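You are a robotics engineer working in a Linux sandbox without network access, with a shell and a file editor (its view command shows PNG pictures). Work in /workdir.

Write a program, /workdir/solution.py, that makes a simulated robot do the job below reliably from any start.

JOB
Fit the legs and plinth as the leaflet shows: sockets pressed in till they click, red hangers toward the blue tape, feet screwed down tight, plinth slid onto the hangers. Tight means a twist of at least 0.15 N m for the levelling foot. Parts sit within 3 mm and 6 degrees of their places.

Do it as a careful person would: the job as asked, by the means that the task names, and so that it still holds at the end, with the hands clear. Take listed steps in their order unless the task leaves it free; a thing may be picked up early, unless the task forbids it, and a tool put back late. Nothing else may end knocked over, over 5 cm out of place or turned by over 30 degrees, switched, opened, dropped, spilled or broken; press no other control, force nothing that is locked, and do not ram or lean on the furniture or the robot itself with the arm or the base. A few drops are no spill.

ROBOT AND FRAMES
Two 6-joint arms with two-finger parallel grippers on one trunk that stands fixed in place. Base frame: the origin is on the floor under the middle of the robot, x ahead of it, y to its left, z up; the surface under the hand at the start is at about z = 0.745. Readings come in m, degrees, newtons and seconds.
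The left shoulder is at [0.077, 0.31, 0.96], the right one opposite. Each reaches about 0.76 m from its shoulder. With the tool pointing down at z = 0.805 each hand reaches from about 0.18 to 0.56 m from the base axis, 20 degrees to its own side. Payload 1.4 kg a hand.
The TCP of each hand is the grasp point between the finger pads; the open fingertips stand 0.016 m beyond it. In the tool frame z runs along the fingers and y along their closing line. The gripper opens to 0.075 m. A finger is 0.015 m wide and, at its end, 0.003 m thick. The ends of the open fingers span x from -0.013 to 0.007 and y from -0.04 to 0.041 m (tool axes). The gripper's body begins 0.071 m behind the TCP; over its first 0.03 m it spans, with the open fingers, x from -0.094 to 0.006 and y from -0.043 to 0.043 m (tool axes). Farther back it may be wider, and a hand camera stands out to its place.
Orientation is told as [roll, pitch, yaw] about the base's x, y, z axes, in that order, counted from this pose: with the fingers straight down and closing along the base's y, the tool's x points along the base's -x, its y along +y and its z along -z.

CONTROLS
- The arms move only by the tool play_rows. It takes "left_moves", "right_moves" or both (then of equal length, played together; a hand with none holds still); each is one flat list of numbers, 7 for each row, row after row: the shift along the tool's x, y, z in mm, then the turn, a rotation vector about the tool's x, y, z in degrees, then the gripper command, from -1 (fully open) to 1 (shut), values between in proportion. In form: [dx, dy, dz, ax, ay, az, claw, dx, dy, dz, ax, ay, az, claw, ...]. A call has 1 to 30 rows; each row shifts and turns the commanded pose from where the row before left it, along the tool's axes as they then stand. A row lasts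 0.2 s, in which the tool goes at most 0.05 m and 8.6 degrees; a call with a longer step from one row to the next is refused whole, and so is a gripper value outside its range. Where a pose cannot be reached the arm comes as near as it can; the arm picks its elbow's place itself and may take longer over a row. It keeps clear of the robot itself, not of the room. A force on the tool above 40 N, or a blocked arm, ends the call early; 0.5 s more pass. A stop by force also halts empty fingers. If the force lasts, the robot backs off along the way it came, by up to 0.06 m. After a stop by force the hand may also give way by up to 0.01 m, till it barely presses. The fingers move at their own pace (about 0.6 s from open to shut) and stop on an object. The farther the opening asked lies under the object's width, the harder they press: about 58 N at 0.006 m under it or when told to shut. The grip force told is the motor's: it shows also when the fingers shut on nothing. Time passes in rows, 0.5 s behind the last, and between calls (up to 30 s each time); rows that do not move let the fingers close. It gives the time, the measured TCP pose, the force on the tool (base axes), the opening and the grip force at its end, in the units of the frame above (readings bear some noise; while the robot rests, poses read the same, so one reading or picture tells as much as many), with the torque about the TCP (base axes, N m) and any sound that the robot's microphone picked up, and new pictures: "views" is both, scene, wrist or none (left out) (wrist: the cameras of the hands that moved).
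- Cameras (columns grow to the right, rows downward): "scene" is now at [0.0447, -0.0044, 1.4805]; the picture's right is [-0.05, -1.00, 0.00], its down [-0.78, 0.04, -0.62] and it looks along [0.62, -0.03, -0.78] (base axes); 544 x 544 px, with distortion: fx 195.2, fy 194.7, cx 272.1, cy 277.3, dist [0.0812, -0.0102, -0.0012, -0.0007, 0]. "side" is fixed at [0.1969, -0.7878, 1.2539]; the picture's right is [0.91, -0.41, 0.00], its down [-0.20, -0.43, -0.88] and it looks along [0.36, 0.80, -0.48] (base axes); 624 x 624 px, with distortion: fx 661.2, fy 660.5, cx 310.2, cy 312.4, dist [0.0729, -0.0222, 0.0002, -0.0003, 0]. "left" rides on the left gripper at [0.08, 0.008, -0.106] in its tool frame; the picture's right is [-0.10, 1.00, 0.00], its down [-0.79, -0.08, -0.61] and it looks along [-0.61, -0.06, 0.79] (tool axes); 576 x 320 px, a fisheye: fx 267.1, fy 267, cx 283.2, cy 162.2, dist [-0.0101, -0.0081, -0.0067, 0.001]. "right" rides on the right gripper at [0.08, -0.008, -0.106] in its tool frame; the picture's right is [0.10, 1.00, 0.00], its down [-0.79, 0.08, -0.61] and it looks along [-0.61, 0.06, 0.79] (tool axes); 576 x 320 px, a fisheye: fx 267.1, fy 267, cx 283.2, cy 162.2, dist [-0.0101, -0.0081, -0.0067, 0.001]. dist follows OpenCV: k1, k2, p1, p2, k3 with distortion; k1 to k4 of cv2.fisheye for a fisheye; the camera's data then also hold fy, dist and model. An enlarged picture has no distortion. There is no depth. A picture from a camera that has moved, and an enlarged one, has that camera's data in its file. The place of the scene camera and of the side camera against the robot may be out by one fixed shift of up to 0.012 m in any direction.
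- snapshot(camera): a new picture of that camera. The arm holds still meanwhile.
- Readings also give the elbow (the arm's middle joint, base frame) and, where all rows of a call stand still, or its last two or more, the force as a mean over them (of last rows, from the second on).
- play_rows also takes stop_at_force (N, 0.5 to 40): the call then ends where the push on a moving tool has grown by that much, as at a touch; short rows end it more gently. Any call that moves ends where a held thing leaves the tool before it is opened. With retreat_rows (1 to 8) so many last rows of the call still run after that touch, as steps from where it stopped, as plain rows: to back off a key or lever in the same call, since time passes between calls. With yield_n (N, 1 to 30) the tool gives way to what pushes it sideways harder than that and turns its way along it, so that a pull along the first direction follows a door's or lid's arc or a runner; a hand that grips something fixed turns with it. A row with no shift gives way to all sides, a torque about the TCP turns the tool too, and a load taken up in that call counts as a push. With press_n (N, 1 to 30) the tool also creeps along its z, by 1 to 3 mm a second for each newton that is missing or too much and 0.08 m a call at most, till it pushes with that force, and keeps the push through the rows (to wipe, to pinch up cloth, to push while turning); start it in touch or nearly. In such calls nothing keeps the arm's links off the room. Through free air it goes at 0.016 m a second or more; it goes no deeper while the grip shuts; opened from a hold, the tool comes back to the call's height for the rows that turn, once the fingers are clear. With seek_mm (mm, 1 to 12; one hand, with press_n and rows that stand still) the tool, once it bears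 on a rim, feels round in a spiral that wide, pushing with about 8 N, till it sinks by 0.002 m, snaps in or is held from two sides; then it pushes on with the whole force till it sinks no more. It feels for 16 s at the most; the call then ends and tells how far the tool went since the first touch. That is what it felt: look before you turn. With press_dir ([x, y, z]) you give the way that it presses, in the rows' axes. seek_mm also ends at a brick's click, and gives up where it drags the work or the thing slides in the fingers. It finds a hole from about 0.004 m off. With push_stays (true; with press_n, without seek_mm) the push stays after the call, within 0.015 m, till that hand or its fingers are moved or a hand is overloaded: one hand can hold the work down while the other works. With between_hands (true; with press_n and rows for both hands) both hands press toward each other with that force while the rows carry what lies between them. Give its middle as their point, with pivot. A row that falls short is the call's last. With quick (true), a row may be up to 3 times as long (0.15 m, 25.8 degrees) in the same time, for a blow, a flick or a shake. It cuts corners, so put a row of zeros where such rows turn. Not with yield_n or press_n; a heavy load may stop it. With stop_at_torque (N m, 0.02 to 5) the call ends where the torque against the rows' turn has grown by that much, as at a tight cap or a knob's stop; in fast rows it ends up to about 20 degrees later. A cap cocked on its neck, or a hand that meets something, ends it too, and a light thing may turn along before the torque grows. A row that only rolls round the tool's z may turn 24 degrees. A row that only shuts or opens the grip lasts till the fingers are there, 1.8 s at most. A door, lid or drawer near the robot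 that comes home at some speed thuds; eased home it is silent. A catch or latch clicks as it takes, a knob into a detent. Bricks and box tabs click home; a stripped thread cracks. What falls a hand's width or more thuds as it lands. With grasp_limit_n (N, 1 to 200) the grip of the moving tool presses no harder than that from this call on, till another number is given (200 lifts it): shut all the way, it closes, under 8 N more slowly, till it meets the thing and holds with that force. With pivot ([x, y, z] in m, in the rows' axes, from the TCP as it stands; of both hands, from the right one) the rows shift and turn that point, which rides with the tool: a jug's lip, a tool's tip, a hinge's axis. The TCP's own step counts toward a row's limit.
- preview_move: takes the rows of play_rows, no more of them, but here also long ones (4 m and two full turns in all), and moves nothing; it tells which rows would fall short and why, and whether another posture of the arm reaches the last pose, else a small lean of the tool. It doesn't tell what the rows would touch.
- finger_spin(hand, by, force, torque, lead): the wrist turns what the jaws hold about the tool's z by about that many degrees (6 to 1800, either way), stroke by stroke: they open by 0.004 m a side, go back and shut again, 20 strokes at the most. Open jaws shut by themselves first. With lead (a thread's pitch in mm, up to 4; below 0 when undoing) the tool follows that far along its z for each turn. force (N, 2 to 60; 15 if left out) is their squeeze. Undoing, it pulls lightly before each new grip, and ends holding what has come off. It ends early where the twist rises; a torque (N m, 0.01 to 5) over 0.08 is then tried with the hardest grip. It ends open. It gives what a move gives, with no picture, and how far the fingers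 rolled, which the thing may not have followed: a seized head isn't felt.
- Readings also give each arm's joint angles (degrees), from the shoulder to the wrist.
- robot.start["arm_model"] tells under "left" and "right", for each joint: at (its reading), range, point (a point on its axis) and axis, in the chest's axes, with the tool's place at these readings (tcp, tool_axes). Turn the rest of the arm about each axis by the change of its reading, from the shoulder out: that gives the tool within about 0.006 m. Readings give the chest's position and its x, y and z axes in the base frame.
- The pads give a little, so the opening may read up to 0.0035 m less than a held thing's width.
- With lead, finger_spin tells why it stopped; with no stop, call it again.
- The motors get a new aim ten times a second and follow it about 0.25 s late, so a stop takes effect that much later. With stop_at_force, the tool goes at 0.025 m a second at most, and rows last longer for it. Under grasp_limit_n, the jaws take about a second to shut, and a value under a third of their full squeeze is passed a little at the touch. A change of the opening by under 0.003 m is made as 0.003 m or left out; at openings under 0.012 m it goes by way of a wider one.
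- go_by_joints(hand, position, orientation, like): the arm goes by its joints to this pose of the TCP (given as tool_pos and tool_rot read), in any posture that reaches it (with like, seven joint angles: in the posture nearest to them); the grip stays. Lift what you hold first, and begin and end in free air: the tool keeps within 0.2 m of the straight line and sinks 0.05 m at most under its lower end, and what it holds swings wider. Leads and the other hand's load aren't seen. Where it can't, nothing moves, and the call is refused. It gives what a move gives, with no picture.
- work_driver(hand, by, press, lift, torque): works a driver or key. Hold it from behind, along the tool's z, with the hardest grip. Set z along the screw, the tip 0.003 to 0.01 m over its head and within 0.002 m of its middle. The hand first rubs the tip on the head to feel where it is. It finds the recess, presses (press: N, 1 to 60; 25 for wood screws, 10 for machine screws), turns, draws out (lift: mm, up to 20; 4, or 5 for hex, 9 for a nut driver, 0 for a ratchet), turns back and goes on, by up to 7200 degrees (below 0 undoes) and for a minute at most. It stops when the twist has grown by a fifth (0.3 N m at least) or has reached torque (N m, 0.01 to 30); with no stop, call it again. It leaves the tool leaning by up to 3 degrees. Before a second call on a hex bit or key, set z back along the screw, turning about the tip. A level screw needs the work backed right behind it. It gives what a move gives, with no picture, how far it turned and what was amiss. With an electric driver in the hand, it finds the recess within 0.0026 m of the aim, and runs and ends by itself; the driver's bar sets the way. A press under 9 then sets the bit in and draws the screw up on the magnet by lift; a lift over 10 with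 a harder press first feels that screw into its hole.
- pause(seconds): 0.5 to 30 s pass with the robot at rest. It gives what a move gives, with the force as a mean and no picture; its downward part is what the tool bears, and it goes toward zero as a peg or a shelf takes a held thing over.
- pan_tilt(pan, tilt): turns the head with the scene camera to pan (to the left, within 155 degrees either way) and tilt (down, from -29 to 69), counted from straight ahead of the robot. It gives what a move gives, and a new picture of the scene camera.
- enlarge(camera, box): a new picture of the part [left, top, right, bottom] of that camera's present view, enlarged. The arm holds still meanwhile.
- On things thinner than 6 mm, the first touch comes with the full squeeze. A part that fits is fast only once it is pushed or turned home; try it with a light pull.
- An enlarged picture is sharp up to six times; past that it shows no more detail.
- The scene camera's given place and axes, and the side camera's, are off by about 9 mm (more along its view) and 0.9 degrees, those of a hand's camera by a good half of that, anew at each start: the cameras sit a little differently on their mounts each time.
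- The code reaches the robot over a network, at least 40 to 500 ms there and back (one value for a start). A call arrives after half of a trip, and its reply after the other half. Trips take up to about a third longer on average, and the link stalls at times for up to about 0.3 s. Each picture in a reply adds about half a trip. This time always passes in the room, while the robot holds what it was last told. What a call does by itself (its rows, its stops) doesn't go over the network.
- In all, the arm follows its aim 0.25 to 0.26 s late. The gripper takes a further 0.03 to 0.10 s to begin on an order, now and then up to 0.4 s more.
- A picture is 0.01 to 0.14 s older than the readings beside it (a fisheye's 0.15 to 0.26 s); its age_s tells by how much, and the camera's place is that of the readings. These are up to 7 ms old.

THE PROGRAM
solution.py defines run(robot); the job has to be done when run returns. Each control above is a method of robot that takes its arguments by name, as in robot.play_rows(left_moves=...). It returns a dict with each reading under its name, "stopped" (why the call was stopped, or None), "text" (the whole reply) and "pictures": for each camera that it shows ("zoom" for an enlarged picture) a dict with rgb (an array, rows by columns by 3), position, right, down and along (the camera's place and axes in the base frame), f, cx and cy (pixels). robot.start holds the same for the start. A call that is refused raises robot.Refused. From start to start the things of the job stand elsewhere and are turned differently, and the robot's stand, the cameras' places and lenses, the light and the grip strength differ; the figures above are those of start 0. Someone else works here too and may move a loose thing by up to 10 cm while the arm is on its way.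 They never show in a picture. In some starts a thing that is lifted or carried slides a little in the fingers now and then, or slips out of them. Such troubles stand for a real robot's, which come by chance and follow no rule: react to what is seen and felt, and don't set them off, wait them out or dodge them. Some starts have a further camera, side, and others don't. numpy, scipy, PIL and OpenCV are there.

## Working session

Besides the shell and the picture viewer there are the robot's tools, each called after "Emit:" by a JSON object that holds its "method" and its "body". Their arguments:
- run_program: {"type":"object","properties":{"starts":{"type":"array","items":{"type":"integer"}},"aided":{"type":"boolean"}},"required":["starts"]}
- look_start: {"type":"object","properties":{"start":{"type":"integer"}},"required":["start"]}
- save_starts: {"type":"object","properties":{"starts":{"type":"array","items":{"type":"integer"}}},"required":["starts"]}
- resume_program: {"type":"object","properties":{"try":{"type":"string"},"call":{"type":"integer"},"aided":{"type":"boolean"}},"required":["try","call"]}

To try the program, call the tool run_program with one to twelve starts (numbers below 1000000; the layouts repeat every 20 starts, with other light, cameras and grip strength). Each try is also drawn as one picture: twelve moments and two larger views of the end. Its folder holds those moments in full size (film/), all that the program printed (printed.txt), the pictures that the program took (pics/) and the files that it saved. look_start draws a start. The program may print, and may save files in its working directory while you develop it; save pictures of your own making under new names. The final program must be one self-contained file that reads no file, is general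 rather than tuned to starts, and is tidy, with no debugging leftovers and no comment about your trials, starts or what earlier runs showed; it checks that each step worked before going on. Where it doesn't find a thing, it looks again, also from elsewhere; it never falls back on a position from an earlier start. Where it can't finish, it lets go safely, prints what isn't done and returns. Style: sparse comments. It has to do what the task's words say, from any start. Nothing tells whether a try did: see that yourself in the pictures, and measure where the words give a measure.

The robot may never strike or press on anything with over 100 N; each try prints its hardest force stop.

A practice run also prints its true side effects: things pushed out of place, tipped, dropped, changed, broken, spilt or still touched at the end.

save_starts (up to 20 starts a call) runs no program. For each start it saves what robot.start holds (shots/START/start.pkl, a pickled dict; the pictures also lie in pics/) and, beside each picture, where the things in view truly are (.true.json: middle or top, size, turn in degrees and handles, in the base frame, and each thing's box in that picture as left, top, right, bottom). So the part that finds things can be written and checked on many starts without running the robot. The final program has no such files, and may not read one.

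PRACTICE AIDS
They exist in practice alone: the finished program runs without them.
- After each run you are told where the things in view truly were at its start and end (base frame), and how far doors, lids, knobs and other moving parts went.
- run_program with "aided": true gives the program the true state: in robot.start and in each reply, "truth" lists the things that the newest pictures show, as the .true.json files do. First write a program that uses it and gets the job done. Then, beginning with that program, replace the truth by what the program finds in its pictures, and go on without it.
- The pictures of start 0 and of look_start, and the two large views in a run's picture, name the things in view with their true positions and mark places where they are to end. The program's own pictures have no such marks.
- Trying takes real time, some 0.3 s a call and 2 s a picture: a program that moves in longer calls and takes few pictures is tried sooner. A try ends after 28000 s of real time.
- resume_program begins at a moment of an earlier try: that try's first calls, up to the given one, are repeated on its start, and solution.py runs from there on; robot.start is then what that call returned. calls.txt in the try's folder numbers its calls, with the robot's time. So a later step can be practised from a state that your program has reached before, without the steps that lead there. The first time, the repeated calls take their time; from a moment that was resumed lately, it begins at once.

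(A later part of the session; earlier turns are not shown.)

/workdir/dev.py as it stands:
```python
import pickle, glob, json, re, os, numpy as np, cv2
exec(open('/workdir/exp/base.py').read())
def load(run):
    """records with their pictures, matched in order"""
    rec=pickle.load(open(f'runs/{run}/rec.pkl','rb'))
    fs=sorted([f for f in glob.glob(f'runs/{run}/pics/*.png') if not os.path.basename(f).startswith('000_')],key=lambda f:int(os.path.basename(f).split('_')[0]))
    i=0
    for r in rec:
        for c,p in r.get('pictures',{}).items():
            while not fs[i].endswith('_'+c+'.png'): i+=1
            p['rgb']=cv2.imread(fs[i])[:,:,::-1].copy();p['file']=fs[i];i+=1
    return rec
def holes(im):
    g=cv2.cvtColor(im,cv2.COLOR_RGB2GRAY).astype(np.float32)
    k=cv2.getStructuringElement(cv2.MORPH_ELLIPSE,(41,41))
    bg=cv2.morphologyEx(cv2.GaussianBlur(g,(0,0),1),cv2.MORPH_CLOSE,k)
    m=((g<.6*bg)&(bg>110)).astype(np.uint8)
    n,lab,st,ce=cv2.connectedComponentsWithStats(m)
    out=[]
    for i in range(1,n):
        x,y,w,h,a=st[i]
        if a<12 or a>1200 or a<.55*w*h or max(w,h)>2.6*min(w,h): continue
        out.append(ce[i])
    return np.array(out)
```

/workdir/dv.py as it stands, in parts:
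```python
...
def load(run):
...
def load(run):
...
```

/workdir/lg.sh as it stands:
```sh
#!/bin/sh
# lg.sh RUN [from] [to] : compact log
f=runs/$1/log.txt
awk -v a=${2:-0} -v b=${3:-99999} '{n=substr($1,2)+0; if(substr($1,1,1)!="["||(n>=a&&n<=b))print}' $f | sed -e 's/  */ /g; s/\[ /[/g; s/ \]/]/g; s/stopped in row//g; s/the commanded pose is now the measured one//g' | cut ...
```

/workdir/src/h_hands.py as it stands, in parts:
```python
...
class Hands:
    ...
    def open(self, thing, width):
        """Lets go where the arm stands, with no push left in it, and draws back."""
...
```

```bash
cd /workdir && cat src/f_scene.py; cat exp/dev.py exp/e12.py build.sh
```

```text
# ---------------------------------------------------------------- what is where on the bench

BENCH = (0.14, 0.9, -0.68, 0.68)
LEANING = [rot("y", tilt) for tilt in (18, 36, 56, 74, 125, 150)]


def mosaic(plain, tiles):
    """The scene camera's enlarged pictures joined into one that looks straight down, 1 mm to a pixel."""
    x0, x1, y0, y1 = BENCH
    eye = plain["position"]
    xs, ys = np.arange(x1, x0, -MM, dtype=np.float32), np.arange(y1, y0, -MM, dtype=np.float32)
    P = np.stack(np.broadcast_arrays(xs[:, None], ys, np.float32(TRAY_Z)), -1)
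    total, weights = np.zeros(P.shape, np.float32), np.full(P.shape[:2] + (1,), 1e-6, np.float32)
    coarse = P[::12, ::12].reshape(-1, 3)
    tint = sample(np.float32(plain["rgb"]), pixels(plain, apply(inv(camera_pose(plain)), coarse))[None])[0]
    for tile in tiles:
        view = View(tile, camera_pose(tile))
        u = view.project(coarse)
        shared = view.inside(u)
        if shared.sum() < 10:
            continue
        gain = np.median((tint[shared] + 5) / (sample(cv2.blur(view.rgb, (5, 5)), u[shared][None])[0] + 5), axis=0)
        u = view.project(P)
        weight = np.clip(np.minimum(u, view.limit - u).min(-1, keepdims=True) / 30, 0, 1).astype(np.float32)**2
        total += sample(view.rgb, u) * gain * weight
        weights += weight
    pic = {"rgb": total / weights, "f": (eye[2] - TRAY_Z) / MM, "cx": (y1 - eye[1]) / MM, "cy": (x1 - eye[0]) / MM}
    return View(pic, pose(np.array([[0, -1, 0], [-1, 0, 0], [0, 0, -1]]), eye))


def colours(rgb):
    """Masks of the colours that matter, with the floor and the leaflet taken as white."""
    rgb = cv2.GaussianBlur(rgb, (0, 0), 1.0)
    middle = rgb[::4, 300:-300:4].reshape(-1, 3)
    white = np.median(middle[middle[:, 2] >= np.percentile(middle[:, 2], 90)], axis=0)
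    r, g, b = np.moveaxis(rgb / white + 0.04, 2, 0)
    most, least = np.maximum(np.maximum(r, g), b), np.minimum(np.minimum(r, g), b)
    wood = np.median((b / r)[(b < 0.8 * r) & (r > 0.3)])
    green, red = (g > 1.06 * r) & (g > 1.03 * b), (r > 1.4 * g) & (r - g > 3 * (g - b))
    grey = cv2.morphologyEx(np.uint8((b > (wood + 0.06) * r) & (b < 1.3 * r) & (most < 0.62) & ~green), cv2.MORPH_OPEN, np.ones((2, 2)))
    grey = (grey > 0) | (cv2.morphologyEx(grey, cv2.MORPH_CLOSE, np.ones((15, 15))) > 0) & (b < (wood - 0.05) * r) & ~red
    return {"white": (least > 0.86 * most) & (most > 0.6), "grey": grey, "red": red, "green": green, "blue": (b > 1.4 * r) & (b > 1.15 * g)}


def silhouette(shape, T, view):
    """The rows and columns of the pixels that a shape covers."""
    outlines = [np.round(view.project(apply(T, corners))).astype(np.int32) for corners in shape.boxes]
    low = np.min([o.min(0) for o in outlines], 0)
    patch = np.zeros(np.max([o.max(0) for o in outlines], 0)[::-1] - low[::-1] + 1, np.uint8)
    for o in outlines:
        cv2.fillConvexPoly(patch, cv2.convexHull(o - low), 1)
    rows, columns = np.nonzero(patch)
    return np.clip(rows + low[1], 0, view.limit[1]), np.clip(columns + low[0], 0, view.limit[0])


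def blobs(mask, least):
    """The pixels (column, row) of each connected patch, the largest first."""
    _, labels, stats, _ = cv2.connectedComponentsWithStats(mask.astype(np.uint8))
    order = [i for i in np.argsort(-stats[:, cv2.CC_STAT_AREA]) if i and stats[i, cv2.CC_STAT_AREA] >= least]
    return [np.argwhere(labels == i)[:, ::-1] for i in order[:6]]


def heading(P):
    x, y = np.linalg.svd(P[:, :2] - P[:, :2].mean(0), full_matrices=False)[2][0]
    return math.degrees(math.atan2(y, x))


def tilts(kind, T, degrees=14):
    c = apply(T, kind.shape.middle) / MM
    return [about(rot(axis, side * degrees), c) @ T for axis in "xy" for side in (1, -1)]


def deeper(guesses, view, step, steps=(0, -1, 1)):
    """Each guess also nearer to the camera and farther from it."""
    return [moved(T, unit(T[:3, 3] - view.T[:3, 3]) * step * i) for T in guesses for i in steps]


def right_way_round(kind, T, view, blockers):
    """Tells a post's brass end from its plain one, and the plinth's clip side from its front, by colour."""
    def tint(F, points, way):
        P = apply(F, np.array(points) * MM)
        P = P[view.inside(view.project(P)) & ~covered(P, view.T, blockers)]
        if len(P) > 5 and unit(view.T[:3, 3] - P.mean(0)) @ F[:3, :3] @ way > 0.2:
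            return sample(view.rgb, view.project(P)[None])[0].T + 8
        return None

    if kind not in (POST, PLINTH):
        return T
    other = T @ (about(rot("y", 180), (0, 0, 39)) if kind is POST else about(rot("z", 180), (0, 8, 0)))
    votes = 0
    for F, vote in ((T, 1), (other, -1)):
        if kind is POST:
            ring = tint(F, np.c_[circle(9.4, n=16), np.full(16, 78)], UP)
            if ring is not None:
                votes += vote if np.percentile(ring[0] / ring[2], 60) > 1.4 else -vote
        else:
            clips, face = (tint(F, list(itertools.product(xs, [y], range(27, 48, 4))), [0, -1, 0])
                           for xs, y in (((-99, -95, -75, -71, 71, 75, 95, 99), -8.3), ((-50, -40, 40, 50), 0)))
            if clips is not None and face is not None:
                votes += vote if np.percentile(clips[1] / clips[0], 40) < np.median(face[1] / face[0]) - 0.07 else -vote
    return other if votes < 0 else T


def off_axis(kind, T, seat, view):
    """How far a part is from its seat. Its distance from the camera is uncertain, so it is slid toward the seat's axis."""
    middle = apply(T, kind.shape.middle)
    ray, miss = unit(middle - view.T[:3, 3]), middle - apply(seat, kind.shape.middle)
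    return miss - ray * np.clip(ray[:2] @ miss[:2] / (ray[:2] @ ray[:2] + 0.03), -5 * MM, 5 * MM)


class Scene:
    def __init__(self, robot):
        self.robot, self.fix, self.places = robot, np.eye(4), places()
        self.board = self.tray = self.leaflet = None
        self.loose = []

    @property
    def fitted(self):
        return [place.thing for place in self.places if place.thing]

    @property
    def things(self):
        return self.loose + self.fitted + [t for t in (self.board, self.tray, self.leaflet) if t]

    def move_board(self, T):
        self.board.T = moved(level(T), UP * (BOARD_Z - T[2, 3]))
        for thing in self.fitted:
            thing.T = self.board.T @ thing.place.at

    def assembly(self, without=None):
        """The floor with all that is fitted to it, as one shape."""
        whole = Shape(0)
        whole.add(BOARD.shape, np.eye(4))
        for thing in self.fitted:
            if thing is not without:
                whole.add(thing.kind.shape, thing.place.at)
        return whole.done()

    def ground(self, P):
        z = np.full(len(P), TABLE_Z)
        for thing, half, top in ((self.tray, (0.151, 0.416), TRAY_Z), (self.board, (0.129, 0.115), BOARD_Z)):
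            if thing:
                z[(np.abs(apply(inv(thing.T), P)[:, :2]) < half).all(1)] = top
        return z

    def grounded(self, shape, T, way=-UP):
        """T moved along `way` till the shape touches what lies under it."""
        for _ in range(2):
            P = apply(T, shape.corners)
            T = moved(T, way * (P[:, 2] - self.ground(P)).min() / -way[2])
        return T

    def settled(self, kind, T):
        """T turned into the nearest way of lying flat, if that is near."""
        ups = np.array([(rest @ same)[2, :3] for rest in kind.rests for same in kind.same]) @ T[:3, :3].T
        up = ups[ups[:, 2].argmax()]
        if angle(up, UP) > 9:
            return T
        upright = pose(turn(unit(np.cross(up, UP)) * math.radians(angle(up, UP))))
        return self.grounded(kind.shape, about(upright, apply(T, kind.shape.middle) / MM) @ T)

    def overview(self):
        plain = self.robot.snapshot(camera="scene")["pictures"]["scene"]
        area = BENCH if self.tray is None else (self.tray.T[0, 3] - 0.24, min(BENCH[1], self.tray.T[0, 3] + 0.33),
                                                self.tray.T[1, 3] - 0.6, self.tray.T[1, 3] + 0.6)
        u = pixels(plain, apply(inv(camera_pose(plain)), list(itertools.product(area[:2], area[2:], (TABLE_Z, 0.84)))))
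        low, span, side = u.min(0), np.ptp(u, axis=0), 0.56 * plain["f"]
        counts = np.ceil(span / (0.92 * side)).astype(int)
        tiles = []
        for index in np.ndindex(*counts):
            middle = np.clip(low + span * (np.array(index) + 0.5) / counts, side / 2, np.array(plain["rgb"].shape[1::-1]) - side / 2)
            box = [int(b) for b in (*(middle - side / 2), *(middle + side / 2))]
            tiles.append(self.robot.enlarge(camera="scene", box=box)["pictures"]["zoom"])
        return mosaic(plain, tiles)

    def survey(self):
        """Finds everything anew. The arms have to be out of the way."""
        self.view = view = self.overview()
        given, view.T = view.T, self.fix @ view.T
        masks = self.masks = colours(view.rgb)
        self.find_board(view, masks["blue"])
        if self.tray is None:
            self.find_tray(view)
            self.fix = view.T @ inv(given)
            self.find_board(view, masks["blue"])
            self.find_leaflet(view, masks["white"])
        self.check_places(view)
        self.find_parts(view)

    def find_board(self, view, blue):
        guesses = [self.board.T] if self.board else []
        for tape in blobs(blue, 700)[:2]:
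            P = view.on_plane(tape, BOARD_Z)
            guesses += [pose(rot("z", heading(P) + back), P.mean(0)) @ shift(y=-0.1146) for back in (0, 180)]
        found = Fit(None)
        if guesses:
            found = search(self.assembly(), deeper(guesses, view, 12 * MM), [view], spread([20, 20, 8], [0.3, 0.3, 3]), (), 0.02, 6)
        if not found.good(0.55):
            raise Trouble("the floor is not to be seen")
        self.board = self.board or Thing(BOARD, found.T)
        self.move_board(moved(found.T, (view.T[:3, 3] - found.T[:3, 3]) * (BOARD_Z - found.T[2, 3]) / (view.T[2, 3] - found.T[2, 3])))
        self.board_fit = found

    def find_tray(self, view):
        """The tray is large and level, so it also shows how the scene camera truly stands."""
        view.T = raised(view.T, BOARD_Z - self.board_fit.T[2, 3])
        guesses = [pose(rot("z", yaw), [*self.board.T[:2, 3], TRAY_Z]) for yaw in np.arange(-8, 8.1, 0.8)]
        blockers = [self.board.blocker(8 * MM)]
        found = search(TRAY.shape, guesses, [view], spread(20, 1.5), blockers, 0.13, 5)
        found = fit(TRAY.shape, found.T, [view], spread(20, 1.5), blockers)
        if not found.good(0.4):
            raise Trouble("the tray is not to be seen")
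        self.tray = Thing(TRAY, pose(level(found.T), [*found.T[:2, 3], TRAY_Z]))
        view.T = self.tray.T @ inv(found.T) @ view.T
        self.tray_fit = found

    def find_leaflet(self, view, white):
        white[silhouette(BOARD.shape, self.board.T, view)] = False
        sheet = np.zeros(white.shape, np.uint8)
        for blob in blobs(cv2.morphologyEx(np.uint8(white), cv2.MORPH_OPEN, np.ones((4, 4))), 1500):
            x, y, _ = apply(inv(self.tray.T), view.on_plane(blob.mean(0), TRAY_Z))
            if x > 0.16 and abs(y) < 0.32:
                sheet[blob[:, 1], blob[:, 0]] = 1
        cv2.fillConvexPoly(sheet, cv2.convexHull(np.argwhere(sheet)[:, ::-1].astype(np.int32).reshape(-1, 1, 2)), 1)
        pic = {"rgb": np.repeat(sheet[..., None] * 200, 3, 2), "f": view.f, "cx": view.centre[0], "cy": view.centre[1]}
        P = view.on_plane(np.argwhere(sheet)[::20, ::-1], TABLE_Z)
        low = P[P[:, 0] < P[:, 0].min() + 0.09]
        guesses = [pose(rot("z", yaw) @ rot("y", -60), [P[:, 0].min() + 0.01, (low[:, 1].min() + low[:, 1].max()) / 2, TABLE_Z])
                   for yaw in range(-12, 13)]
        outline, prior = [View(pic, view.T)], spread([20, 20, 0.5], [0.1, 0.3, 3])
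        found = search(LEAFLET.shape, guesses, outline, prior, (), 0.04, 6)
        found = fit(LEAFLET.shape, found.T, outline, prior, reaches=(24, 16, 12, 8, 4, 3))
        self.leaflet = Thing(LEAFLET, found.T)
        self.leaflet_fit = found

    def check_places(self, view):
        """Gives up the places whose parts have gone from them, and takes on parts that have been left at theirs."""
        for place in reversed(self.places):
            if place.thing and not any(other.thing and other.base is place for other in self.places):
                blockers = [thing.blocker() for thing in self.fitted if thing is not place.thing]
                found = search(place.kind.shape, [place.thing.T], [view], spread(3, 2), blockers, 5 * MM)
                log("  still", place.kind.name, found.support, found.count)  #DBG
                if found.count > 40 and found.support < 0.45:
                    place.clear()
        for place in self.places:
            if place.tries and not place.thing and (place.base is None or place.base.thing):
                kind, seat = place.kind, self.board.T @ place.T
                guesses = [raised(seat, z) for z in np.linspace(0, TOUCH[kind], 12)]
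                found = search(kind.shape, guesses, [view], spread(1.5, 2), [thing.blocker() for thing in self.fitted], 2 * MM)
                miss = off_axis(kind, found.T, seat, view)
                colour = self.masks[kind.colour][silhouette(kind.shape, found.T, view)].mean()
                log("  left?", kind.name, found.support, found.count, miss / MM, colour)  #DBG
                if found.good(0.72, 40) and size(miss[:2]) < 3 * MM and miss[2] < TOUCH[kind] - 1 * MM and colour > 0.4:
                    place.fill(Thing(kind, found.T), miss[2])
        self.move_board(self.board.T)

    def agreement(self, kind, T, view, free):
        """How well a part at T covers its colour, and no more."""
        mask, patch = self.masks[kind.colour], silhouette(kind.shape, T, view)
        if not free[patch].any():
            return 0.0
        window = tuple(slice(max(0, i.min() - 6), i.max() + 7) for i in patch)
        inside = np.zeros(mask[window].shape, np.uint8)
        inside[patch[0] - window[0].start, patch[1] - window[1].start] = 1
        band = cv2.dilate(inside, np.ones((11, 11))) > cv2.dilate(inside, np.ones((3, 3)))
        return mask[patch][free[patch]].mean() * min(1, 2.5 * free[patch].mean()) * (1 - (mask & free)[window][band].mean())

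    def examine(self, kind, T, view, free, blockers):
        """Fits a part near T that lies on the bench, perhaps tilted on an edge."""
        prior, best = spread([10, 10, 1], 6), Fit(T)
        for start in [T] + tilts(kind, T):
            for reaches in ((6, 4, 3), (3, 2, 2)):
                start = self.grounded(kind.shape, start, unit(apply(start, kind.shape.middle) - view.T[:3, 3]))
                if reaches[0] > 3:
                    start = slide(kind.shape, start, view, blockers, 8)[1]
                found = fit(kind.shape, start, [view], prior, blockers, reaches=reaches)
                start = right_way_round(kind, found.T, view, blockers)
            found.merit = found.support * (found.count > 24) * self.agreement(kind, found.T, view, free)**0.5
            best = max(best, found, key=lambda f: f.merit)
            if not 0.4 < best.merit < 0.9:
                break
        return best

    def sightings(self, kind, view, free, rests, blockers):
        """Fits of a part, lying in one of the given ways, wherever its colour shows."""
        mask = cv2.morphologyEx(np.uint8(self.masks[kind.colour] & free), cv2.MORPH_OPEN, np.ones((3, 3) if kind is HANGER else (9, 9)))
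        if kind is PLINTH:
            groups = [(blob.mean(0), [rot("z", heading(view.on_plane(blob, TRAY_Z)) + d) @ rest
                                      for d in np.arange(-12, 13, 1.5) for rest in rests]) for blob in blobs(mask, 1500)]
        else:
            turns = [T for rest in rests for T in kind.lying(rest, 15)]
            dense = cv2.blur(np.float32(mask), (18, 18))[::20, ::20] > (0.25 if kind is HANGER else 0.45)
            groups = [(cell[::-1] * 20, turns) for cell in np.argwhere(dense)]
        slid = []
        for u, turns in groups[::-1][:150]:
            way, tries = unit(view.rays(u)), []
            for T in turns:
                T = self.grounded(kind.shape, moved(T, view.on_plane(u, 0.78) - apply(T, kind.shape.middle)), way)
                tries.append(slide(kind.shape, T, view, blockers[-1:], 30 if kind is PLINTH else 14))
            slid += [(score * self.agreement(kind, T, view, free), T) for score, T in sorted(tries, key=lambda s: -s[0])[:5]]
        chosen = []
        for _, T in sorted(slid, key=lambda s: -s[0]):
            gaps = [size(apply(T, kind.shape.middle) - apply(other, kind.shape.middle)) for other in chosen]
            if len(chosen) < 4 + 4 * self.missing(kind) and np.sum(np.less(gaps, 15 * MM)) < 3:
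                chosen.append(T)
        return [self.examine(kind, T, view, free, blockers) for T in chosen]

    def find_parts(self, view):
        rows, columns = np.indices(view.rgb.shape[:2], np.float32)
        x, y, _ = np.moveaxis(apply(inv(self.tray.T), view.on_plane(np.stack([columns, rows], -1), TRAY_Z)), 2, 0)
        free = (x > -0.2) & (x < 0.36) & (np.abs(y) < 0.58) & (cv2.erode(view.rgb.max(2), np.ones((9, 9))) > 0)
        free[silhouette(LEAFLET.shape, self.leaflet.T @ shift(x=0.1), view)] = False
        for thing in self.fitted:
            free[silhouette(thing.kind.shape, thing.T, view)] = False
        before, self.loose = self.loose, []
        for stage, least in (("as before", 0.76), ("as usual", 0.76), ("lying", 0.76), ("any way", 0.5)):
            late = stage in ("lying", "any way")
            blockers = [thing.blocker() for thing in (self.loose + self.fitted if late else []) + [self.leaflet]]
            found = []
            for kind in (k for k in PARTS if self.missing(k)):
                if stage == "as before":
                    fits = [self.examine(kind, thing.T, view, free, blockers) for thing in before if thing.kind is kind]
                else:
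                    rests = {"as usual": kind.rests[:1], "lying": kind.rests, "any way": kind.rests + LEANING}[stage]
                    fits = self.sightings(kind, view, free, rests, blockers)
                found += [(kind, f) for f in fits]
            for kind, f in sorted(found, key=lambda c: -c[1].merit * c[1].count**0.1):
                merit = f.support * self.agreement(kind, f.T, view, free)**0.5
                if self.missing(kind) and f.count > 24 and merit > least:
                    self.loose.append(Thing(kind, f.T))
                    self.loose[-1].info = (stage, f.support, merit)
                    free[silhouette(kind.shape, f.T, view)] = False
        self.free = free

    def missing(self, kind):
        return kind.number - sum(thing.kind is kind for thing in self.things)


import pickle, traceback, time
np.set_printoptions(precision=2, suppress=True, linewidth=250)
LOG=open('log.txt','w');DBG=[0];CUR={}
def log(*a):
    r=CUR.get('r');print(f"[{len(r.rec)-1} {r.clock:.0f}]" if r else '',*[np.round(x,3 if np.abs(x).max()<1.001 and np.ndim(x) else 2) if isinstance(x,(np.ndarray,float)) else x for x in a],file=LOG,flush=True)
def mmdeg(x): return x*np.r_[[1000]*3,[57.3]*3]
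def _draw(name,view,items,blockers=()):
    im=(255*(view.rgb/255.)**.6).astype(np.uint8)[:,:,::-1].copy()
    for sh,T in items:
        P,u,n=seen_edges(sh,T,view,blockers)
        for q in u: cv2.circle(im,(int(round(q[0]*8)),int(round(q[1]*8))),8,(0,255,0),-1,cv2.LINE_AA,3)
    DBG[0]+=1;cv2.putText(im,f'{DBG[0]} {name}',(4,22),0,.7,(255,255,0),2)
    cv2.imwrite(f'dbg_{DBG[0]:03d}_{name.replace(" ","_")}.jpg',im,[1,85]);return DBG[0]
def dbg(name,view,shape,T,found,blockers=()):
    log(f'    #{_draw(name,view,[(shape,found.T)],blockers)}',name,f'{found.support:.2f}/{found.count}',np.round(mmdeg(offset(T,found.T)),1))
def dbg_scene(s):
    log(f'    #{_draw("scene",s.view,[(t.kind.shape,t.T) for t in s.things])} SURVEY board',s.board.T[:2,3],yaw_of(s.board.T),s.board_fit.support,'missing',[s.missing(k) for k in PARTS],[(t.kind.name,t.info[0],round(float(t.info[2]),2)) for t in s.loose if t.info[2]<.76])
class Recorder:
    def __init__(s, robot):
        s._r, s.start, s.Refused, s.rec, s.clock = robot, robot.start, robot.Refused, [], 0
        s._keep('start', {}, robot.start)
    def _keep(s, name, k, r):
        s.clock=r.get('clock',s.clock)
        s.rec.append(dict(call=name, args=k, **{a: (v if a != 'pictures' else {c: {x: y for x, y in p.items() if x != 'rgb'} for c, p in v.items()}) for a, v in r.items()}))
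        if r.get('heard') or r.get('stopped'): log('      !',name,r.get('heard'),r.get('stopped'))
        if 'out of reach' in r.get('text',''): log('      !',[l[:170] for l in r['text'].split('\n') if 'out of reach' in l])
        if s.clock>LIMIT: raise SystemError('time')
    def __getattr__(s, name):
        def f(**k):
            r = getattr(s._r, name)(**k); s._keep(name, k, r)
            return r
        return f
    def save(s): pickle.dump(s.rec, open('rec.pkl', 'wb'))
LIMIT=1700
_run=run
def run(robot):
    r=CUR['r']=Recorder(robot);t0=time.time()
    try: _run(r)
    except Exception: log(traceback.format_exc())
    finally: log('END real',time.time()-t0,'cpu',time.process_time());r.save()
STATES={}
def state_of(job):
    s=job.scene
    return dict(arms=[(a.errors,a.mount,a.ordered,a.claw,{k:(v if k!='rgb' else np.zeros(v.shape,np.uint8)[:,:,:0]) for k,v in a.lens.items()}) for a in job.arms],arm=job.arms.index(job.arm) if job.arm else None,
      fix=s.fix,board=s.board.T,tray=s.tray.T,leaflet=s.leaflet.T,loose=[(t.kind.name,t.T) for t in s.loose],places=[(bool(p.thing),p.at,p.done) for p in s.places])
_step=Job.step
def _logged_step(job,place,begun):
    n=len(CUR['r'].rec)-1;STATES[n]=state_of(job);pickle.dump(STATES,open('states.pkl','wb'))
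    log('STEP',place.kind.name,job.scene.places.index(place))
    return _step(job,place,begun)
Job.step=_logged_step


_work=Job.work
def _work2(job):
    _work(job);s=job.scene;log('DONE',[int(p.done) for p in s.places])
    if not STRIP or not all(p.done for p in s.places[10:14]) or int(CUR['r'].clock)%2: return
    place=s.places[12];foot=place.thing;arm,G,span=job.plan.stroke(foot);foot.T=pose(None,foot.T[:3,3])
    job.hover(Move(0,arm,foot,G=G,width=.0424));B,view=job.look_at(place);T=pose(None,(B@place.at)[:3,3]);job.glide(T@G,10*MM);arm.settle(T@G,1.5*MM,2)
    arm.grip(0,grasp_limit_n=200);r0=arm.read;arm.heard=''
    for tw in (.3,.3,.5,.5,.7,.7,.9,.9,1.1,1.1,1.4,1.4,1.7,1.7):
        arm.play(line(arm.ordered,arm.pushing(arm.read,-UP*18,inv(G)[:3,3],-UP*tw),12*MM,2));log('  strip',tw,mmdeg(offset(r0,arm.read))[5],arm.reply[arm.hand+'_ft_torque'],arm.heard)
    job.open(foot,.0424);log('yaw',yaw_of(B),yaw_of(job.look_at(place)[0]));job.survey()
STRIP=True
Job.work=_work2
LIMIT=2600
#!/bin/sh
# ./build.sh [extra files] : src/*.py (+ dev extras) -> solution.py
cat src/*.py "$@" > solution.py
python3 -m py_compile solution.py
```

```bash
cd /workdir && echo == 100; W=165 ./lg.sh 017_start100 1120 1400 | grep -v -E "floor |in hand" | head -90
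```

```text
== 100
[1122 1788] #258 fitted foot 0.93/130 [0. -0. 0.7 0.4 0.1 0.]
[1122 1788] stroke: gap 0.82 [-0.02 -0.03 0.77] yaw -95.58 [0.42 0.02] False False
[1129 1803] ! play_rows None  8 (right hand): the torque grew by the amount asked; 
[1130 1804] wound 20.39 150 True  8 (right hand): the torque grew by the amount asked;  [0.01, -0.02, 0.01] 41.9
[1132 1806] twist 2.27 [0.09, 0.05, 0.18] [-1.7 -2.4 7.2] 41.9
[1133 1807] twist 2.1 [-0.02, 0.14, 0.22] [-1.8 -1.4 9.5] 41.9
[1134 1808] twist 2.0 [-0.06, 0.19, 0.21] [-0.6 -0.5 9.3] 41.9
[1135 1809] twist 2.08 [0.04, 0.09, 0.23] [0.7 0.2 9.6] 41.9
[1136 1810] twist 1.59 [0.01, -0.04, 0.22] [-0.1 -0.4 8.5] 41.9
[1137 1811] twist 1.62 [0.02, 0.1, 0.25] [0.3 0.3 10.4] 41.9
[1138 1812] twist 1.8 [0.03, 0.04, 0.29] [-0.6 -1.1 10.1] 41.8
[1139 1813] twist 1.4 [0.01, 0.12, 0.31] [1.4 -0.3 9.3] 41.8
[1140 1813] twist 1.51 [0.03, 0.12, 0.28] [0.7 0.5 10.1] 41.8
[1144 1816] #260 fitted foot 0.94/126 [-0. -0.5 0.4 -0.5 -0. 0.1]
[1144 1816] stroke: gap 0.48 [0.05 -0.04 -0.02] yaw -95.97 [0.43 0.02] False False
[1150 1825] ! play_rows None  3 (right hand): the torque grew by the amount asked; 
[1151 1826] wound 1.3 150 True  3 (right hand): the torque grew by the amount asked;  [0.0, -0.01, -0.01] 42.6
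[1153 1828] twist 2.49 [-0.04, 0.11, 0.26] [-2.2 -2.2 7.2] 42.6
[1154 1829] twist 0.49 [-0.14, 0.2, 0.41] [0.9 0.4 10.] 42.6
[1158 1832] #262 fitted foot 0.96/127 [0. -0.6 0.3 -0.3 -0.4 -0.1]
[1158 1832] stroke: gap 0.43 [-0.21 -0.09 -0.22] yaw -95.79 [0.43 0.02] True False
[1161 1837] STEP plinth 14
[1161 1837] board effort 7.94 0
[1161 1837] MOVE right plinth 25.55 True [0.47 -0.41 0.76] [0.51 0.01 0.77] 35.7 37.5
[1163 1842] #263 locate plinth 0.96/244 [-1.1 -6.9 -6.5 -0.6 -0.8 0.3]
[1167 1847] take [-0.11 0.21 0.51 -0.06 -0.06 -0.06] width 15.7 16.0
[1169 1852] ! ["right hand out of reach, approached as far as the arm can: row 17 (row 17: the arm can't take that pose from this posture; short by 0.032 m and 6.0 d
[1171 1854] ! ["right hand out of reach, approached as far as the arm can: row 1 (row 1: the arm can't take that pose from this posture; short by 0.008 m and 3.0 deg
[1173 1856] ! ['right hand out of reach, approached as far as the arm can: row 1 (row 1: joint 4 at its end (1 is at the shoulder); short by 0.019 m and 1.0 degrees)
[1174 1856] TROUBLE the arm cannot get there
[1175 1858] ! ['right hand out of reach, approached as far as the arm can: row 3 (row 3: joint 4 at its end (1 is at the shoulder); short by 0.008 m and 0.0 degrees)
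[1177 1859] ! ['right hand out of reach, approached as far as the arm can: row 1 (row 1: joint 4 at its end (1 is at the shoulder); short by 0.013 m and 0.0 degrees)
[1179 1861] ! ['right hand out of reach, approached as far as the arm can: row 1 (row 1: joint 4 at its end (1 is at the shoulder); short by 0.009 m and 0.0 degrees)
[1181 1863] ! ['right hand out of reach, approached as far as the arm can: row 1 (row 1: joint 4 at its end (1 is at the shoulder); short by 0.011 m and 0.0 degrees)
[1182 1863] TROUBLE in let_go the arm cannot get there
[1183 1865] ! play_rows None  3 (right hand): the force on the tool changed by as much as was asked; the commanded pose now lies on the row's line, as far along as t
[1187 1869] ! ['right hand out of reach, approached as far as the arm can: row 4 (row 4: joint 4 at its end (1 is at the shoulder); short by 0.008 m and 0.0 degrees)
[1201 1876] still foot 0.98 135
[1201 1876] still foot 0.95 135
[1201 1876] still foot 0.97 135
[1201 1876] still foot 0.75 135
[1201 1876] still hanger 0.89 77
[1201 1876] still hanger 0.78 95
[1201 1876] #264 SURVEY board [0.43 0.02] -95.86 0.9 missing [0, 0, 0, 0, 1] []
[1201 1876] STEP plinth 14
[1201 1876] board effort 8.44 0
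[1201 1876] Traceback (most recent call last):
 File "solution.py", line 2250, in run
 try: _run(r)
 ~~~~^^^
 File "solution.py", line 2207, in run
 job.work()
 ~~~~~~~~^^
 File "solution.py", line 2268, in _work2
 _work(job);s=job.scene;log('DONE',[int(p.done) for p in s.places])
 ~~~~~^^^^^
 File "solution.py", line 2191, in work
 begun = self.step(place, begun)
 File "solution.py", line 2262, in _logged_step
 return _step(job,place,begun)
 File "solution.py", line 2142, in step
 move = self.plan.towards(place, begun)
 File "solution.py", line 1391, in towards
 return best if best.cost < np.inf else self.make_room(things, seat)
 ~~~~~~~~~~~~~~^^^^^^^^^^^^^^
 File "solution.py", line 1400, in make_room
 now, alone = min(rate(), 50), rate(*self.scene.loose)
 ~~~~^^
 File "solution.py", line 1398, in rate
 return self.grips[things[0].kind].rate(T, self.bulk(thing, *without), thing is None).min()
 ~~~~~~^^^
IndexError: list index out of range

[1201 1876] END real 4381.97 cpu 240.89
```

```bash
cd /workdir && cat rr.py; python3 - <<'E'
import pickle,numpy as np
np.set_printoptions(precision=1,suppress=True,linewidth=200)
rec=pickle.load(open('runs/017_start100/rec.pkl','rb'))
for i in range(1166,1176):
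    r=rec[i];print(i,r['call'],len(r['args'].get('right_moves',[]))//7,r.get('right_tool_pos'),r.get('right_tool_rot'),r.get('right_joint angles'),[l[:300] for l in r.get('text','').split('\n') if 'out of reach' in l])
rec=pickle.load(open('runs/017_start103/rec.pkl','rb'))
for i in range(415,430):
    r=rec[i];print(i,r['call'],len(r['args'].get('right_moves',[]))//7,r.get('right_tool_pos'),r.get('right_tool_rot'),r.get('right_joint angles'),[l[:300] for l in r.get('text','').split('\n') if 'out of reach' in l])
E
W=200 ./lg.sh 017_start103 410 428
```

```text
import pickle,sys,numpy as np
r=pickle.load(open(f'runs/{sys.argv[1]}/rec.pkl','rb'))
for i in range(int(sys.argv[2]),int(sys.argv[3])+1):
    x=r[i];a=x['args']
    if x['call']!='play_rows': print(i,x['call']);continue
    h='left' if 'left_moves' in a else 'right';m=np.reshape(a[h+'_moves'],(-1,7))
    print(i,h[0],len(m),np.round(m[:,:6].sum(0),0),round(m[-1,6],2),{k:v for k,v in a.items() if 'moves' not in k} or '','->',np.round(np.array(x[h+'_tool_pos'])*1000,1),x[h+'_tool_rot'],'F',x[h+'_ft_force'],'T',x[h+'_ft_torque'],'w',x[h+'_width'],x.get('heard') or '',(x['stopped'] or '')[:70])
1166 play_rows 3 [0.4662, -0.4077, 0.8311] [-0.5, -36.1, -3.3] [-16.6, 21.4, 0.0, 120.0, 3.2, 82.7, -10.8] []
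1167 play_rows 3 [0.4661, -0.4081, 0.831] [-0.4, -36.2, -3.3] [-16.7, 21.4, 0.0, 120.1, 3.0, 82.6, -10.8] []
1168 play_rows 4 [0.4535, -0.4067, 0.8464] [-0.2, -32.8, -3.7] [-16.7, 18.7, 0.0, 118.1, 11.1, 83.2, -11.0] []
1169 play_rows 22 [0.5312, -0.0484, 0.972] [1.8, -34.4, 75.5] [22.8, 59.7, 0.0, 18.3, 81.0, 62.1, -48.0] ["right hand out of reach, approached as far as the arm can: row 17 (row 17: the arm can't take that pose from this posture; short by 0.032 m and 6.0 degrees)"]
1170 go_by_joints 0 [0.5275, -0.0522, 0.9552] [3.9, -31.9, 74.1] [22.9, 60.2, 0.0, 20.5, 81.1, 63.1, -48.0] []
1171 play_rows 7 [0.5269, -0.0535, 0.9571] [3.7, -32.0, 74.2] [22.8, 58.5, 0.0, 23.5, 79.7, 63.0, -48.0] ["right hand out of reach, approached as far as the arm can: row 1 (row 1: the arm can't take that pose from this posture; short by 0.008 m and 3.0 degrees)"]
1172 go_by_joints 0 [0.525, -0.0568, 0.9481] [4.5, -30.4, 73.5] [22.8, 59.2, 0.0, 24.0, 80.1, 63.9, -48.0] []
1173 play_rows 8 [0.5229, -0.0579, 0.9502] [5.0, -30.1, 73.3] [22.8, 59.9, 0.0, 21.9, 82.0, 63.8, -48.0] ['right hand out of reach, approached as far as the arm can: row 1 (row 1: joint 4 at its end (1 is at the shoulder); short by 0.019 m and 1.0 degrees)']
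1174 go_by_joints 0 [0.5216, -0.0566, 0.9486] [4.8, -29.8, 73.5] [23.1, 58.9, 0.0, 24.3, 80.7, 64.2, -47.9] []
1175 play_rows 5 [0.5188, -0.0584, 0.9495] [5.7, -29.1, 72.9] [23.0, 60.9, 0.0, 19.9, 84.0, 64.3, -47.8] ['right hand out of reach, approached as far as the arm can: row 3 (row 3: joint 4 at its end (1 is at the shoulder); short by 0.008 m and 0.0 degrees)']
415 play_rows 12 [0.4667, -0.0693, 0.8642] [-2.4, -16.4, 91.6] [29.4, 42.5, 0.0, 71.7, 55.9, 76.7, -60.7] []
416 play_rows 23 [0.4673, -0.0682, 0.8255] [-3.0, -17.3, 92.2] [29.3, 44.3, 0.0, 77.8, 47.1, 76.0, -61.1] []
417 play_rows 2 [0.468, -0.0672, 0.8264] [-3.2, -17.4, 92.3] [29.4, 44.3, 0.0, 77.6, 47.1, 76.1, -61.1] []
418 play_rows 3 [0.4679, -0.0669, 0.8262] [-3.2, -17.4, 92.3] [29.4, 44.3, 0.0, 77.6, 47.1, 76.1, -61.1] []
419 play_rows 4 [0.4668, -0.0666, 0.8568] [-2.8, -17.2, 92.3] [29.5, 42.5, 0.0, 73.4, 53.5, 76.1, -61.0] []
420 enlarge 0 None None None []
421 enlarge 0 None None None []
422 play_rows 19 [0.218, -0.2774, 0.8389] [-24.3, 19.4, 54.1] [41.2, 6.8, 0.0, 143.4, 43.1, 117.9, -13.8] ["right hand out of reach, approached as far as the arm can: row 17 (row 17: the arm would meet the robot's body; short by 0.007 m and 0.0 degrees)"]
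423 go_by_joints 0 [0.2179, -0.2772, 0.8389] [-24.3, 19.3, 54.2] [41.3, 6.7, 0.0, 143.5, 43.1, 117.9, -13.7] []
424 play_rows 10 [0.2179, -0.2774, 0.8385] [-24.2, 19.3, 54.4] [41.3, 6.7, 0.0, 143.6, 42.8, 117.9, -14.0] ["right hand out of reach, approached as far as the arm can: row 8 (row 8: the arm would meet the robot's body; short by 0.003 m and 0.0 degrees)"]
425 go_by_joints 0 [0.2177, -0.2774, 0.8385] [-24.2, 19.4, 54.5] [41.4, 6.8, 0.0, 143.6, 42.9, 117.9, -14.0] []
426 play_rows 10 [0.2183, -0.2779, 0.8388] [-24.2, 19.3, 54.4] [41.1, 6.6, 0.0, 143.6, 42.9, 117.9, -14.2] ["right hand out of reach, approached as far as the arm can: row 8 (row 8: the arm would meet the robot's body; short by 0.004 m and 0.0 degrees)"]
427 go_by_joints 0 [0.2177, -0.278, 0.8387] [-24.2, 19.4, 54.5] [41.2, 6.5, 0.0, 143.7, 42.8, 117.9, -14.2] []
428 play_rows 1 [0.2177, -0.2781, 0.8387] [-24.2, 19.4, 54.4] [41.1, 6.5, 0.0, 143.7, 42.9, 117.9, -14.2] []
429 play_rows 3 [0.2177, -0.2782, 0.8387] [-24.2, 19.4, 54.4] [41.1, 6.5, 0.0, 143.7, 42.9, 117.9, -14.2] []
[411 612] #106 in hand 0.96/202 [-0. 0. 0.1 1. 0.3 0.2]
[411 612] #107 floor 0.99 0.87/1508 [0.8 -1.3 -0.4 -0.3 -0.2 -0.2]
[411 612] poised [-0.28 -2.16 -2.01 -1.26 -0.48 -0.58]
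[415 625] corner [-0.73 0.69 -0.01] [0.25 1.16 1.16 3.24] lean 13.17 depth 18.26 [-2.66 -1.52 37.84 -1. 0.9 -0.28]
[416 630] slid [-2.19 -0.23 -1.12 -0.05 0.39 0.12]
[421 634] #108 floor 1.00 0.88/1587 [-1.7 1.3 -0.2 -0.2 -0. 0.2]
[421 634] #109 fitted hanger 0.97/128 [0.1 -0.2 -0.1 -2.5 -0.5 0.1]
[421 634] inspect hanger [0.04 0.01 0.07] lean 2.59 felt 0.0 False
[421 634] STEP hanger 9
[421 634] board effort 8.74 0
[421 634] MOVE right hanger 28.88 False [0.24 -0.29 0.75] [0.3 -0.46 0.74] 33.94 30.0
[422 640] ! ["right hand out of reach, approached as far as the arm can: row 17 (row 17: the arm would meet the robot's body; short by 0.007 m and 0.0 degrees)"]
[424 643] ! ["right hand out of reach, approached as far as the arm can: row 8 (row 8: the arm would meet the robot's body; short by 0.003 m and 0.0 degrees)"]
[426 646] ! ["right hand out of reach, approached as far as the arm can: row 8 (row 8: the arm would meet the robot's body; short by 0.004 m and 0.0 degrees)"]
[427 647] TROUBLE the arm cannot get there
```

```bash
cd /workdir && echo == 108; W=175 ./lg.sh 017_start108 1045 1200 | grep -v -E "still " | head -90
```

```text
== 108
[1046 1927] STEP plinth 14
[1046 1927] board effort 1.85 0
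[1046 1927] MOVE right plinth 6.42 True [0.44 -0.42 0.76] [0.47 -0.06 0.77] 20.59 22.5
[1051 1938] #228 locate plinth 0.92/168 [-0.1 -8.8 -3.2 -0.3 -1.7 0.5]
[1057 1945] take [-1.6 -0.4 -1.39 -0.04 -0.43 -0.2] width 15.8 16.0
[1061 1957] TROUBLE the arm cannot get there
[1063 1960] ! ['right hand out of reach, approached as far as the arm can: row 1 (row 1: joint 4 at its end (1 is at the shoulder); short by 0.011 m and 0.0 degrees)']
[1066 1967] #229 in hand 0.98/108 [0. 0. -1.4 0.2 0.2 0.3]
[1070 1973] put down [2.06 -1.81 -1.03 -0.51 -0.23 0.26]
[1084 1982] #230 SURVEY board [0.39 -0.07] -80.9 0.91 missing [0, 0, 0, 0, 0] []
[1084 1982] STEP plinth 14
[1084 1982] board effort 2.16 0
[1084 1982] MOVE right plinth 7.66 True [0.33 -0.52 0.75] [0.47 -0.06 0.77] 21.19 22.5
[1087 1992] #231 locate plinth 0.99/153 [-3.6 -7.9 -1.8 -1.2 -1.1 0.3]
[1091 1998] take [-0.1 0.42 -1.07 -0.04 -0.41 -0.07] width 15.8 16.0
[1095 2006] #232 in hand 0.96/117 [1.6 -9.2 -7.6 -6.8 -1.3 0.3]
[1095 2006] #233 floor 0.97 0.50/1311 [-1.1 -2.7 -3.1 -0.2 0.2 -0.4]
[1101 2012] #234 in hand 0.93/126 [9.6 1.4 1.8 0.7 -6. 0.3]
[1101 2012] #235 floor 1.00 0.82/1330 [1.7 2.9 0.9 0.4 -0.2 0.2]
[1101 2012] poised [-6.63 3.69 2.21 -0.08 5.38 0.08]
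[1106 2018] #236 in hand 0.91/126 [1.9 1.1 1.1 0.7 -0.9 -0.3]
[1106 2018] #237 floor 1.00 0.85/1299 [-0.1 0.1 2.4 0.3 0. -0.]
[1106 2018] poised [-7.32 -1.16 0.18 -1.03 2.2 0.03]
[1107 2021] ! ['right hand out of reach, approached as far as the arm can: row 1 (row 1: joint 4 at its end (1 is at the shoulder); short by 0.004 m and 3.0 degrees)']
[1109 2023] ! ['right hand out of reach, approached as far as the arm can: row 1 (row 1: joint 4 at its end (1 is at the shoulder); short by 0.004 m and 1.0 degrees)']
[1111 2025] ! ['right hand out of reach, approached as far as the arm can: row 1 (row 1: joint 4 at its end (1 is at the shoulder); short by 0.005 m and 2.0 degrees)']
[1112 2026] plinth 1.46 [11.06 0.52 18.03 0.54 -2.33 -0.]
[1113 2032] plinth 2.18 [6.3 0.07 17.32 0.41 -1.83 0.01]
[1114 2037] plinth 17.27 [4.71 0.96 2.23 -0.41 -1.3 0.24]
[1116 2037] #238 in hand 0.96/128 [1.4 0.8 -0.8 0.6 -1.1 -0.2]
[1116 2037] #239 floor 1.00 0.82/1320 [-2.1 -1.3 2.1 0.1 0.2 0.2]
[1116 2037] in? -1.39 8.55 17.39
[1118 2043] ! ['right hand out of reach, approached as far as the arm can: row 2 (row 2: joint 4 at its end (1 is at the shoulder); short by 0.009 m and 2.0 degrees)']
[1121 2046] ! ['right hand out of reach, approached as far as the arm can: row 1 (row 1: joint 4 at its end (1 is at the shoulder); short by 0.015 m and 3.0 degrees)']
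[1123 2048] ! ['right hand out of reach, approached as far as the arm can: row 1 (row 1: joint 4 at its end (1 is at the shoulder); short by 0.011 m and 2.0 degrees)']
[1126 2049] #240 in hand 0.96/132 [-0.4 0.3 1.4 0.2 0.8 -0.1]
[1126 2049] #241 floor 0.98 0.79/1375 [3.6 2.3 1.9 0.3 -0. -0.]
[1126 2049] poised [-6.61 -0.84 20.49 -0.45 1.84 0.15]
[1126 2049] TROUBLE the plinth or the floor has moved
[1127 2053] ! ['right hand out of reach, approached as far as the arm can: row 4 (row 4: joint 4 at its end (1 is at the shoulder); short by 0.009 m and 0.0 degrees)']
[1130 2061] #242 in hand 0.99/117 [6.7 10.8 -1.9 6.7 -3.2 0.]
[1134 2067] put down [0.74 -0.37 -1.25 -0.13 -0.12 0.06]
[1148 2076] left? plinth 0.23 276 [-0.16 -1.61 12.61] 0.52
[1148 2076] #243 SURVEY board [0.39 -0.07] -80.96 0.9 missing [0, 0, 0, 0, 0] []
[1148 2076] STEP plinth 14
[1148 2076] board effort 2.15 0
[1148 2076] MOVE right plinth 13.44 True [0.33 -0.52 0.75] [0.47 -0.06 0.77] 28.67 30.0
[1151 2088] #244 locate plinth 0.95/142 [-4.9 -6.5 -1.9 -0.8 -1.5 0.2]
[1154 2092] take [-0.83 0.14 -0.66 -0.05 -0.09 0.22] width 15.8 16.0
[1159 2101] #245 in hand 0.97/120 [-0.2 0.5 0.1 0.4 0.2 0.3]
[1159 2101] #246 floor 1.00 0.65/1351 [0.7 0.8 1. 0.1 -0.1 0.3]
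[1165 2108] #247 in hand 0.95/124 [5.9 1. 0.2 0.9 -3.8 -0.1]
[1165 2108] #248 floor 1.00 0.79/1362 [-0.7 0.6 1.2 0.4 0. -0.]
[1165 2108] poised [-6.35 0.89 5.29 -0.08 3.73 0.1]
[1170 2113] #249 in hand 0.93/129 [5.3 1.2 1.7 0.6 -2.8 -0.1]
[1170 2113] #250 floor 1.00 0.84/1286 [-0.5 -0.1 1.5 0.5 -0.1 -0.1]
[1170 2113] poised [-7.06 -1.24 1.85 -0.42 2.77 0.18]
[1173 2120] plinth -0.84 [4.9 2.36 20.37 1.45 -1.23 -0.2]
[1174 2126] plinth 16.29 [3.9 -1.97 3.2 -0.09 -0.69 -0.14]
[1176 2126] #251 in hand 0.93/131 [1.8 0.1 -0.9 0.1 -1.6 0.1]
[1176 2126] #252 floor 0.98 0.80/1225 [-3. -1.2 1.8 0.3 0.1 0.]
[1176 2126] in? 2.16 8.46 17.18
[1178 2132] ! ['right hand out of reach, approached as far as the arm can: row 2 (row 2: joint 4 at its end (1 is at the shoulder); short by 0.003 m and 1.0 degrees)']
[1181 2135] ! ['right hand out of reach, approached as far as the arm can: row 1 (row 1: joint 4 at its end (1 is at the shoulder); short by 0.012 m and 3.0 degrees)']
[1185 2137] #253 in hand 0.91/129 [-0.9 -0.1 0.3 -0. 0.7 -0.]
[1185 2137] #254 floor 0.98 0.74/1285 [1.9 1.1 3.4 0.5 -0.4 -0.]
[1185 2137] poised [-7.68 0.33 4.91 0.19 1.75 -0.05]
[1188 2142] ! ['right hand out of reach, approached as far as the arm can: row 1 (row 1: joint 4 at its end (1 is at the shoulder); short by 0.01 m and 2.0 degrees)']
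[1191 2143] #255 in hand 0.92/129 [-0.5 -0.1 -0.2 0. 0.2 -0.1]
[1191 2143] #256 floor 1.00 0.81/1287 [1.6 0.2 1.6 0.4 -0.1 0.1]
[1191 2143] poised [-7.5 2.46 12.76 0.36 1.81 0.07]
[1191 2143] TROUBLE the plinth or the floor has moved
[1192 2147] ! ['right hand out of reach, approached as far as the arm can: row 5 (row 5: joint 4 at its end (1 is at the shoulder); short by 0.008 m and 0.0 degrees)']
[1196 2156] #257 in hand 0.98/117 [5.5 10.2 -0.6 6.4 -3.1 -0.]
[1200 2162] put down [1.12 -1.84 -1.08 -0.28 -0.04 0.13]
 File "solution.py", line 2250, in run
 try: _run(r)
 ~~~~^^^
 File "solution.py", line 2207, in run
 job.work()
 ~~~~~~~~^^
 File "solution.py", line 2268, in _work2
 _work(job);s=job.scene;log('DONE',[int(p.done) for p in s.places])
 ~~~~~^^^^^
 File "solution.py", line 2191, in work
 begun = self.step(place, begun)
 File "solution.py", line 2262, in _logged_step
 return _step(job,place,begun)
 File "solution.py", line 2145, in step
 self.carry_out(move, place)
```

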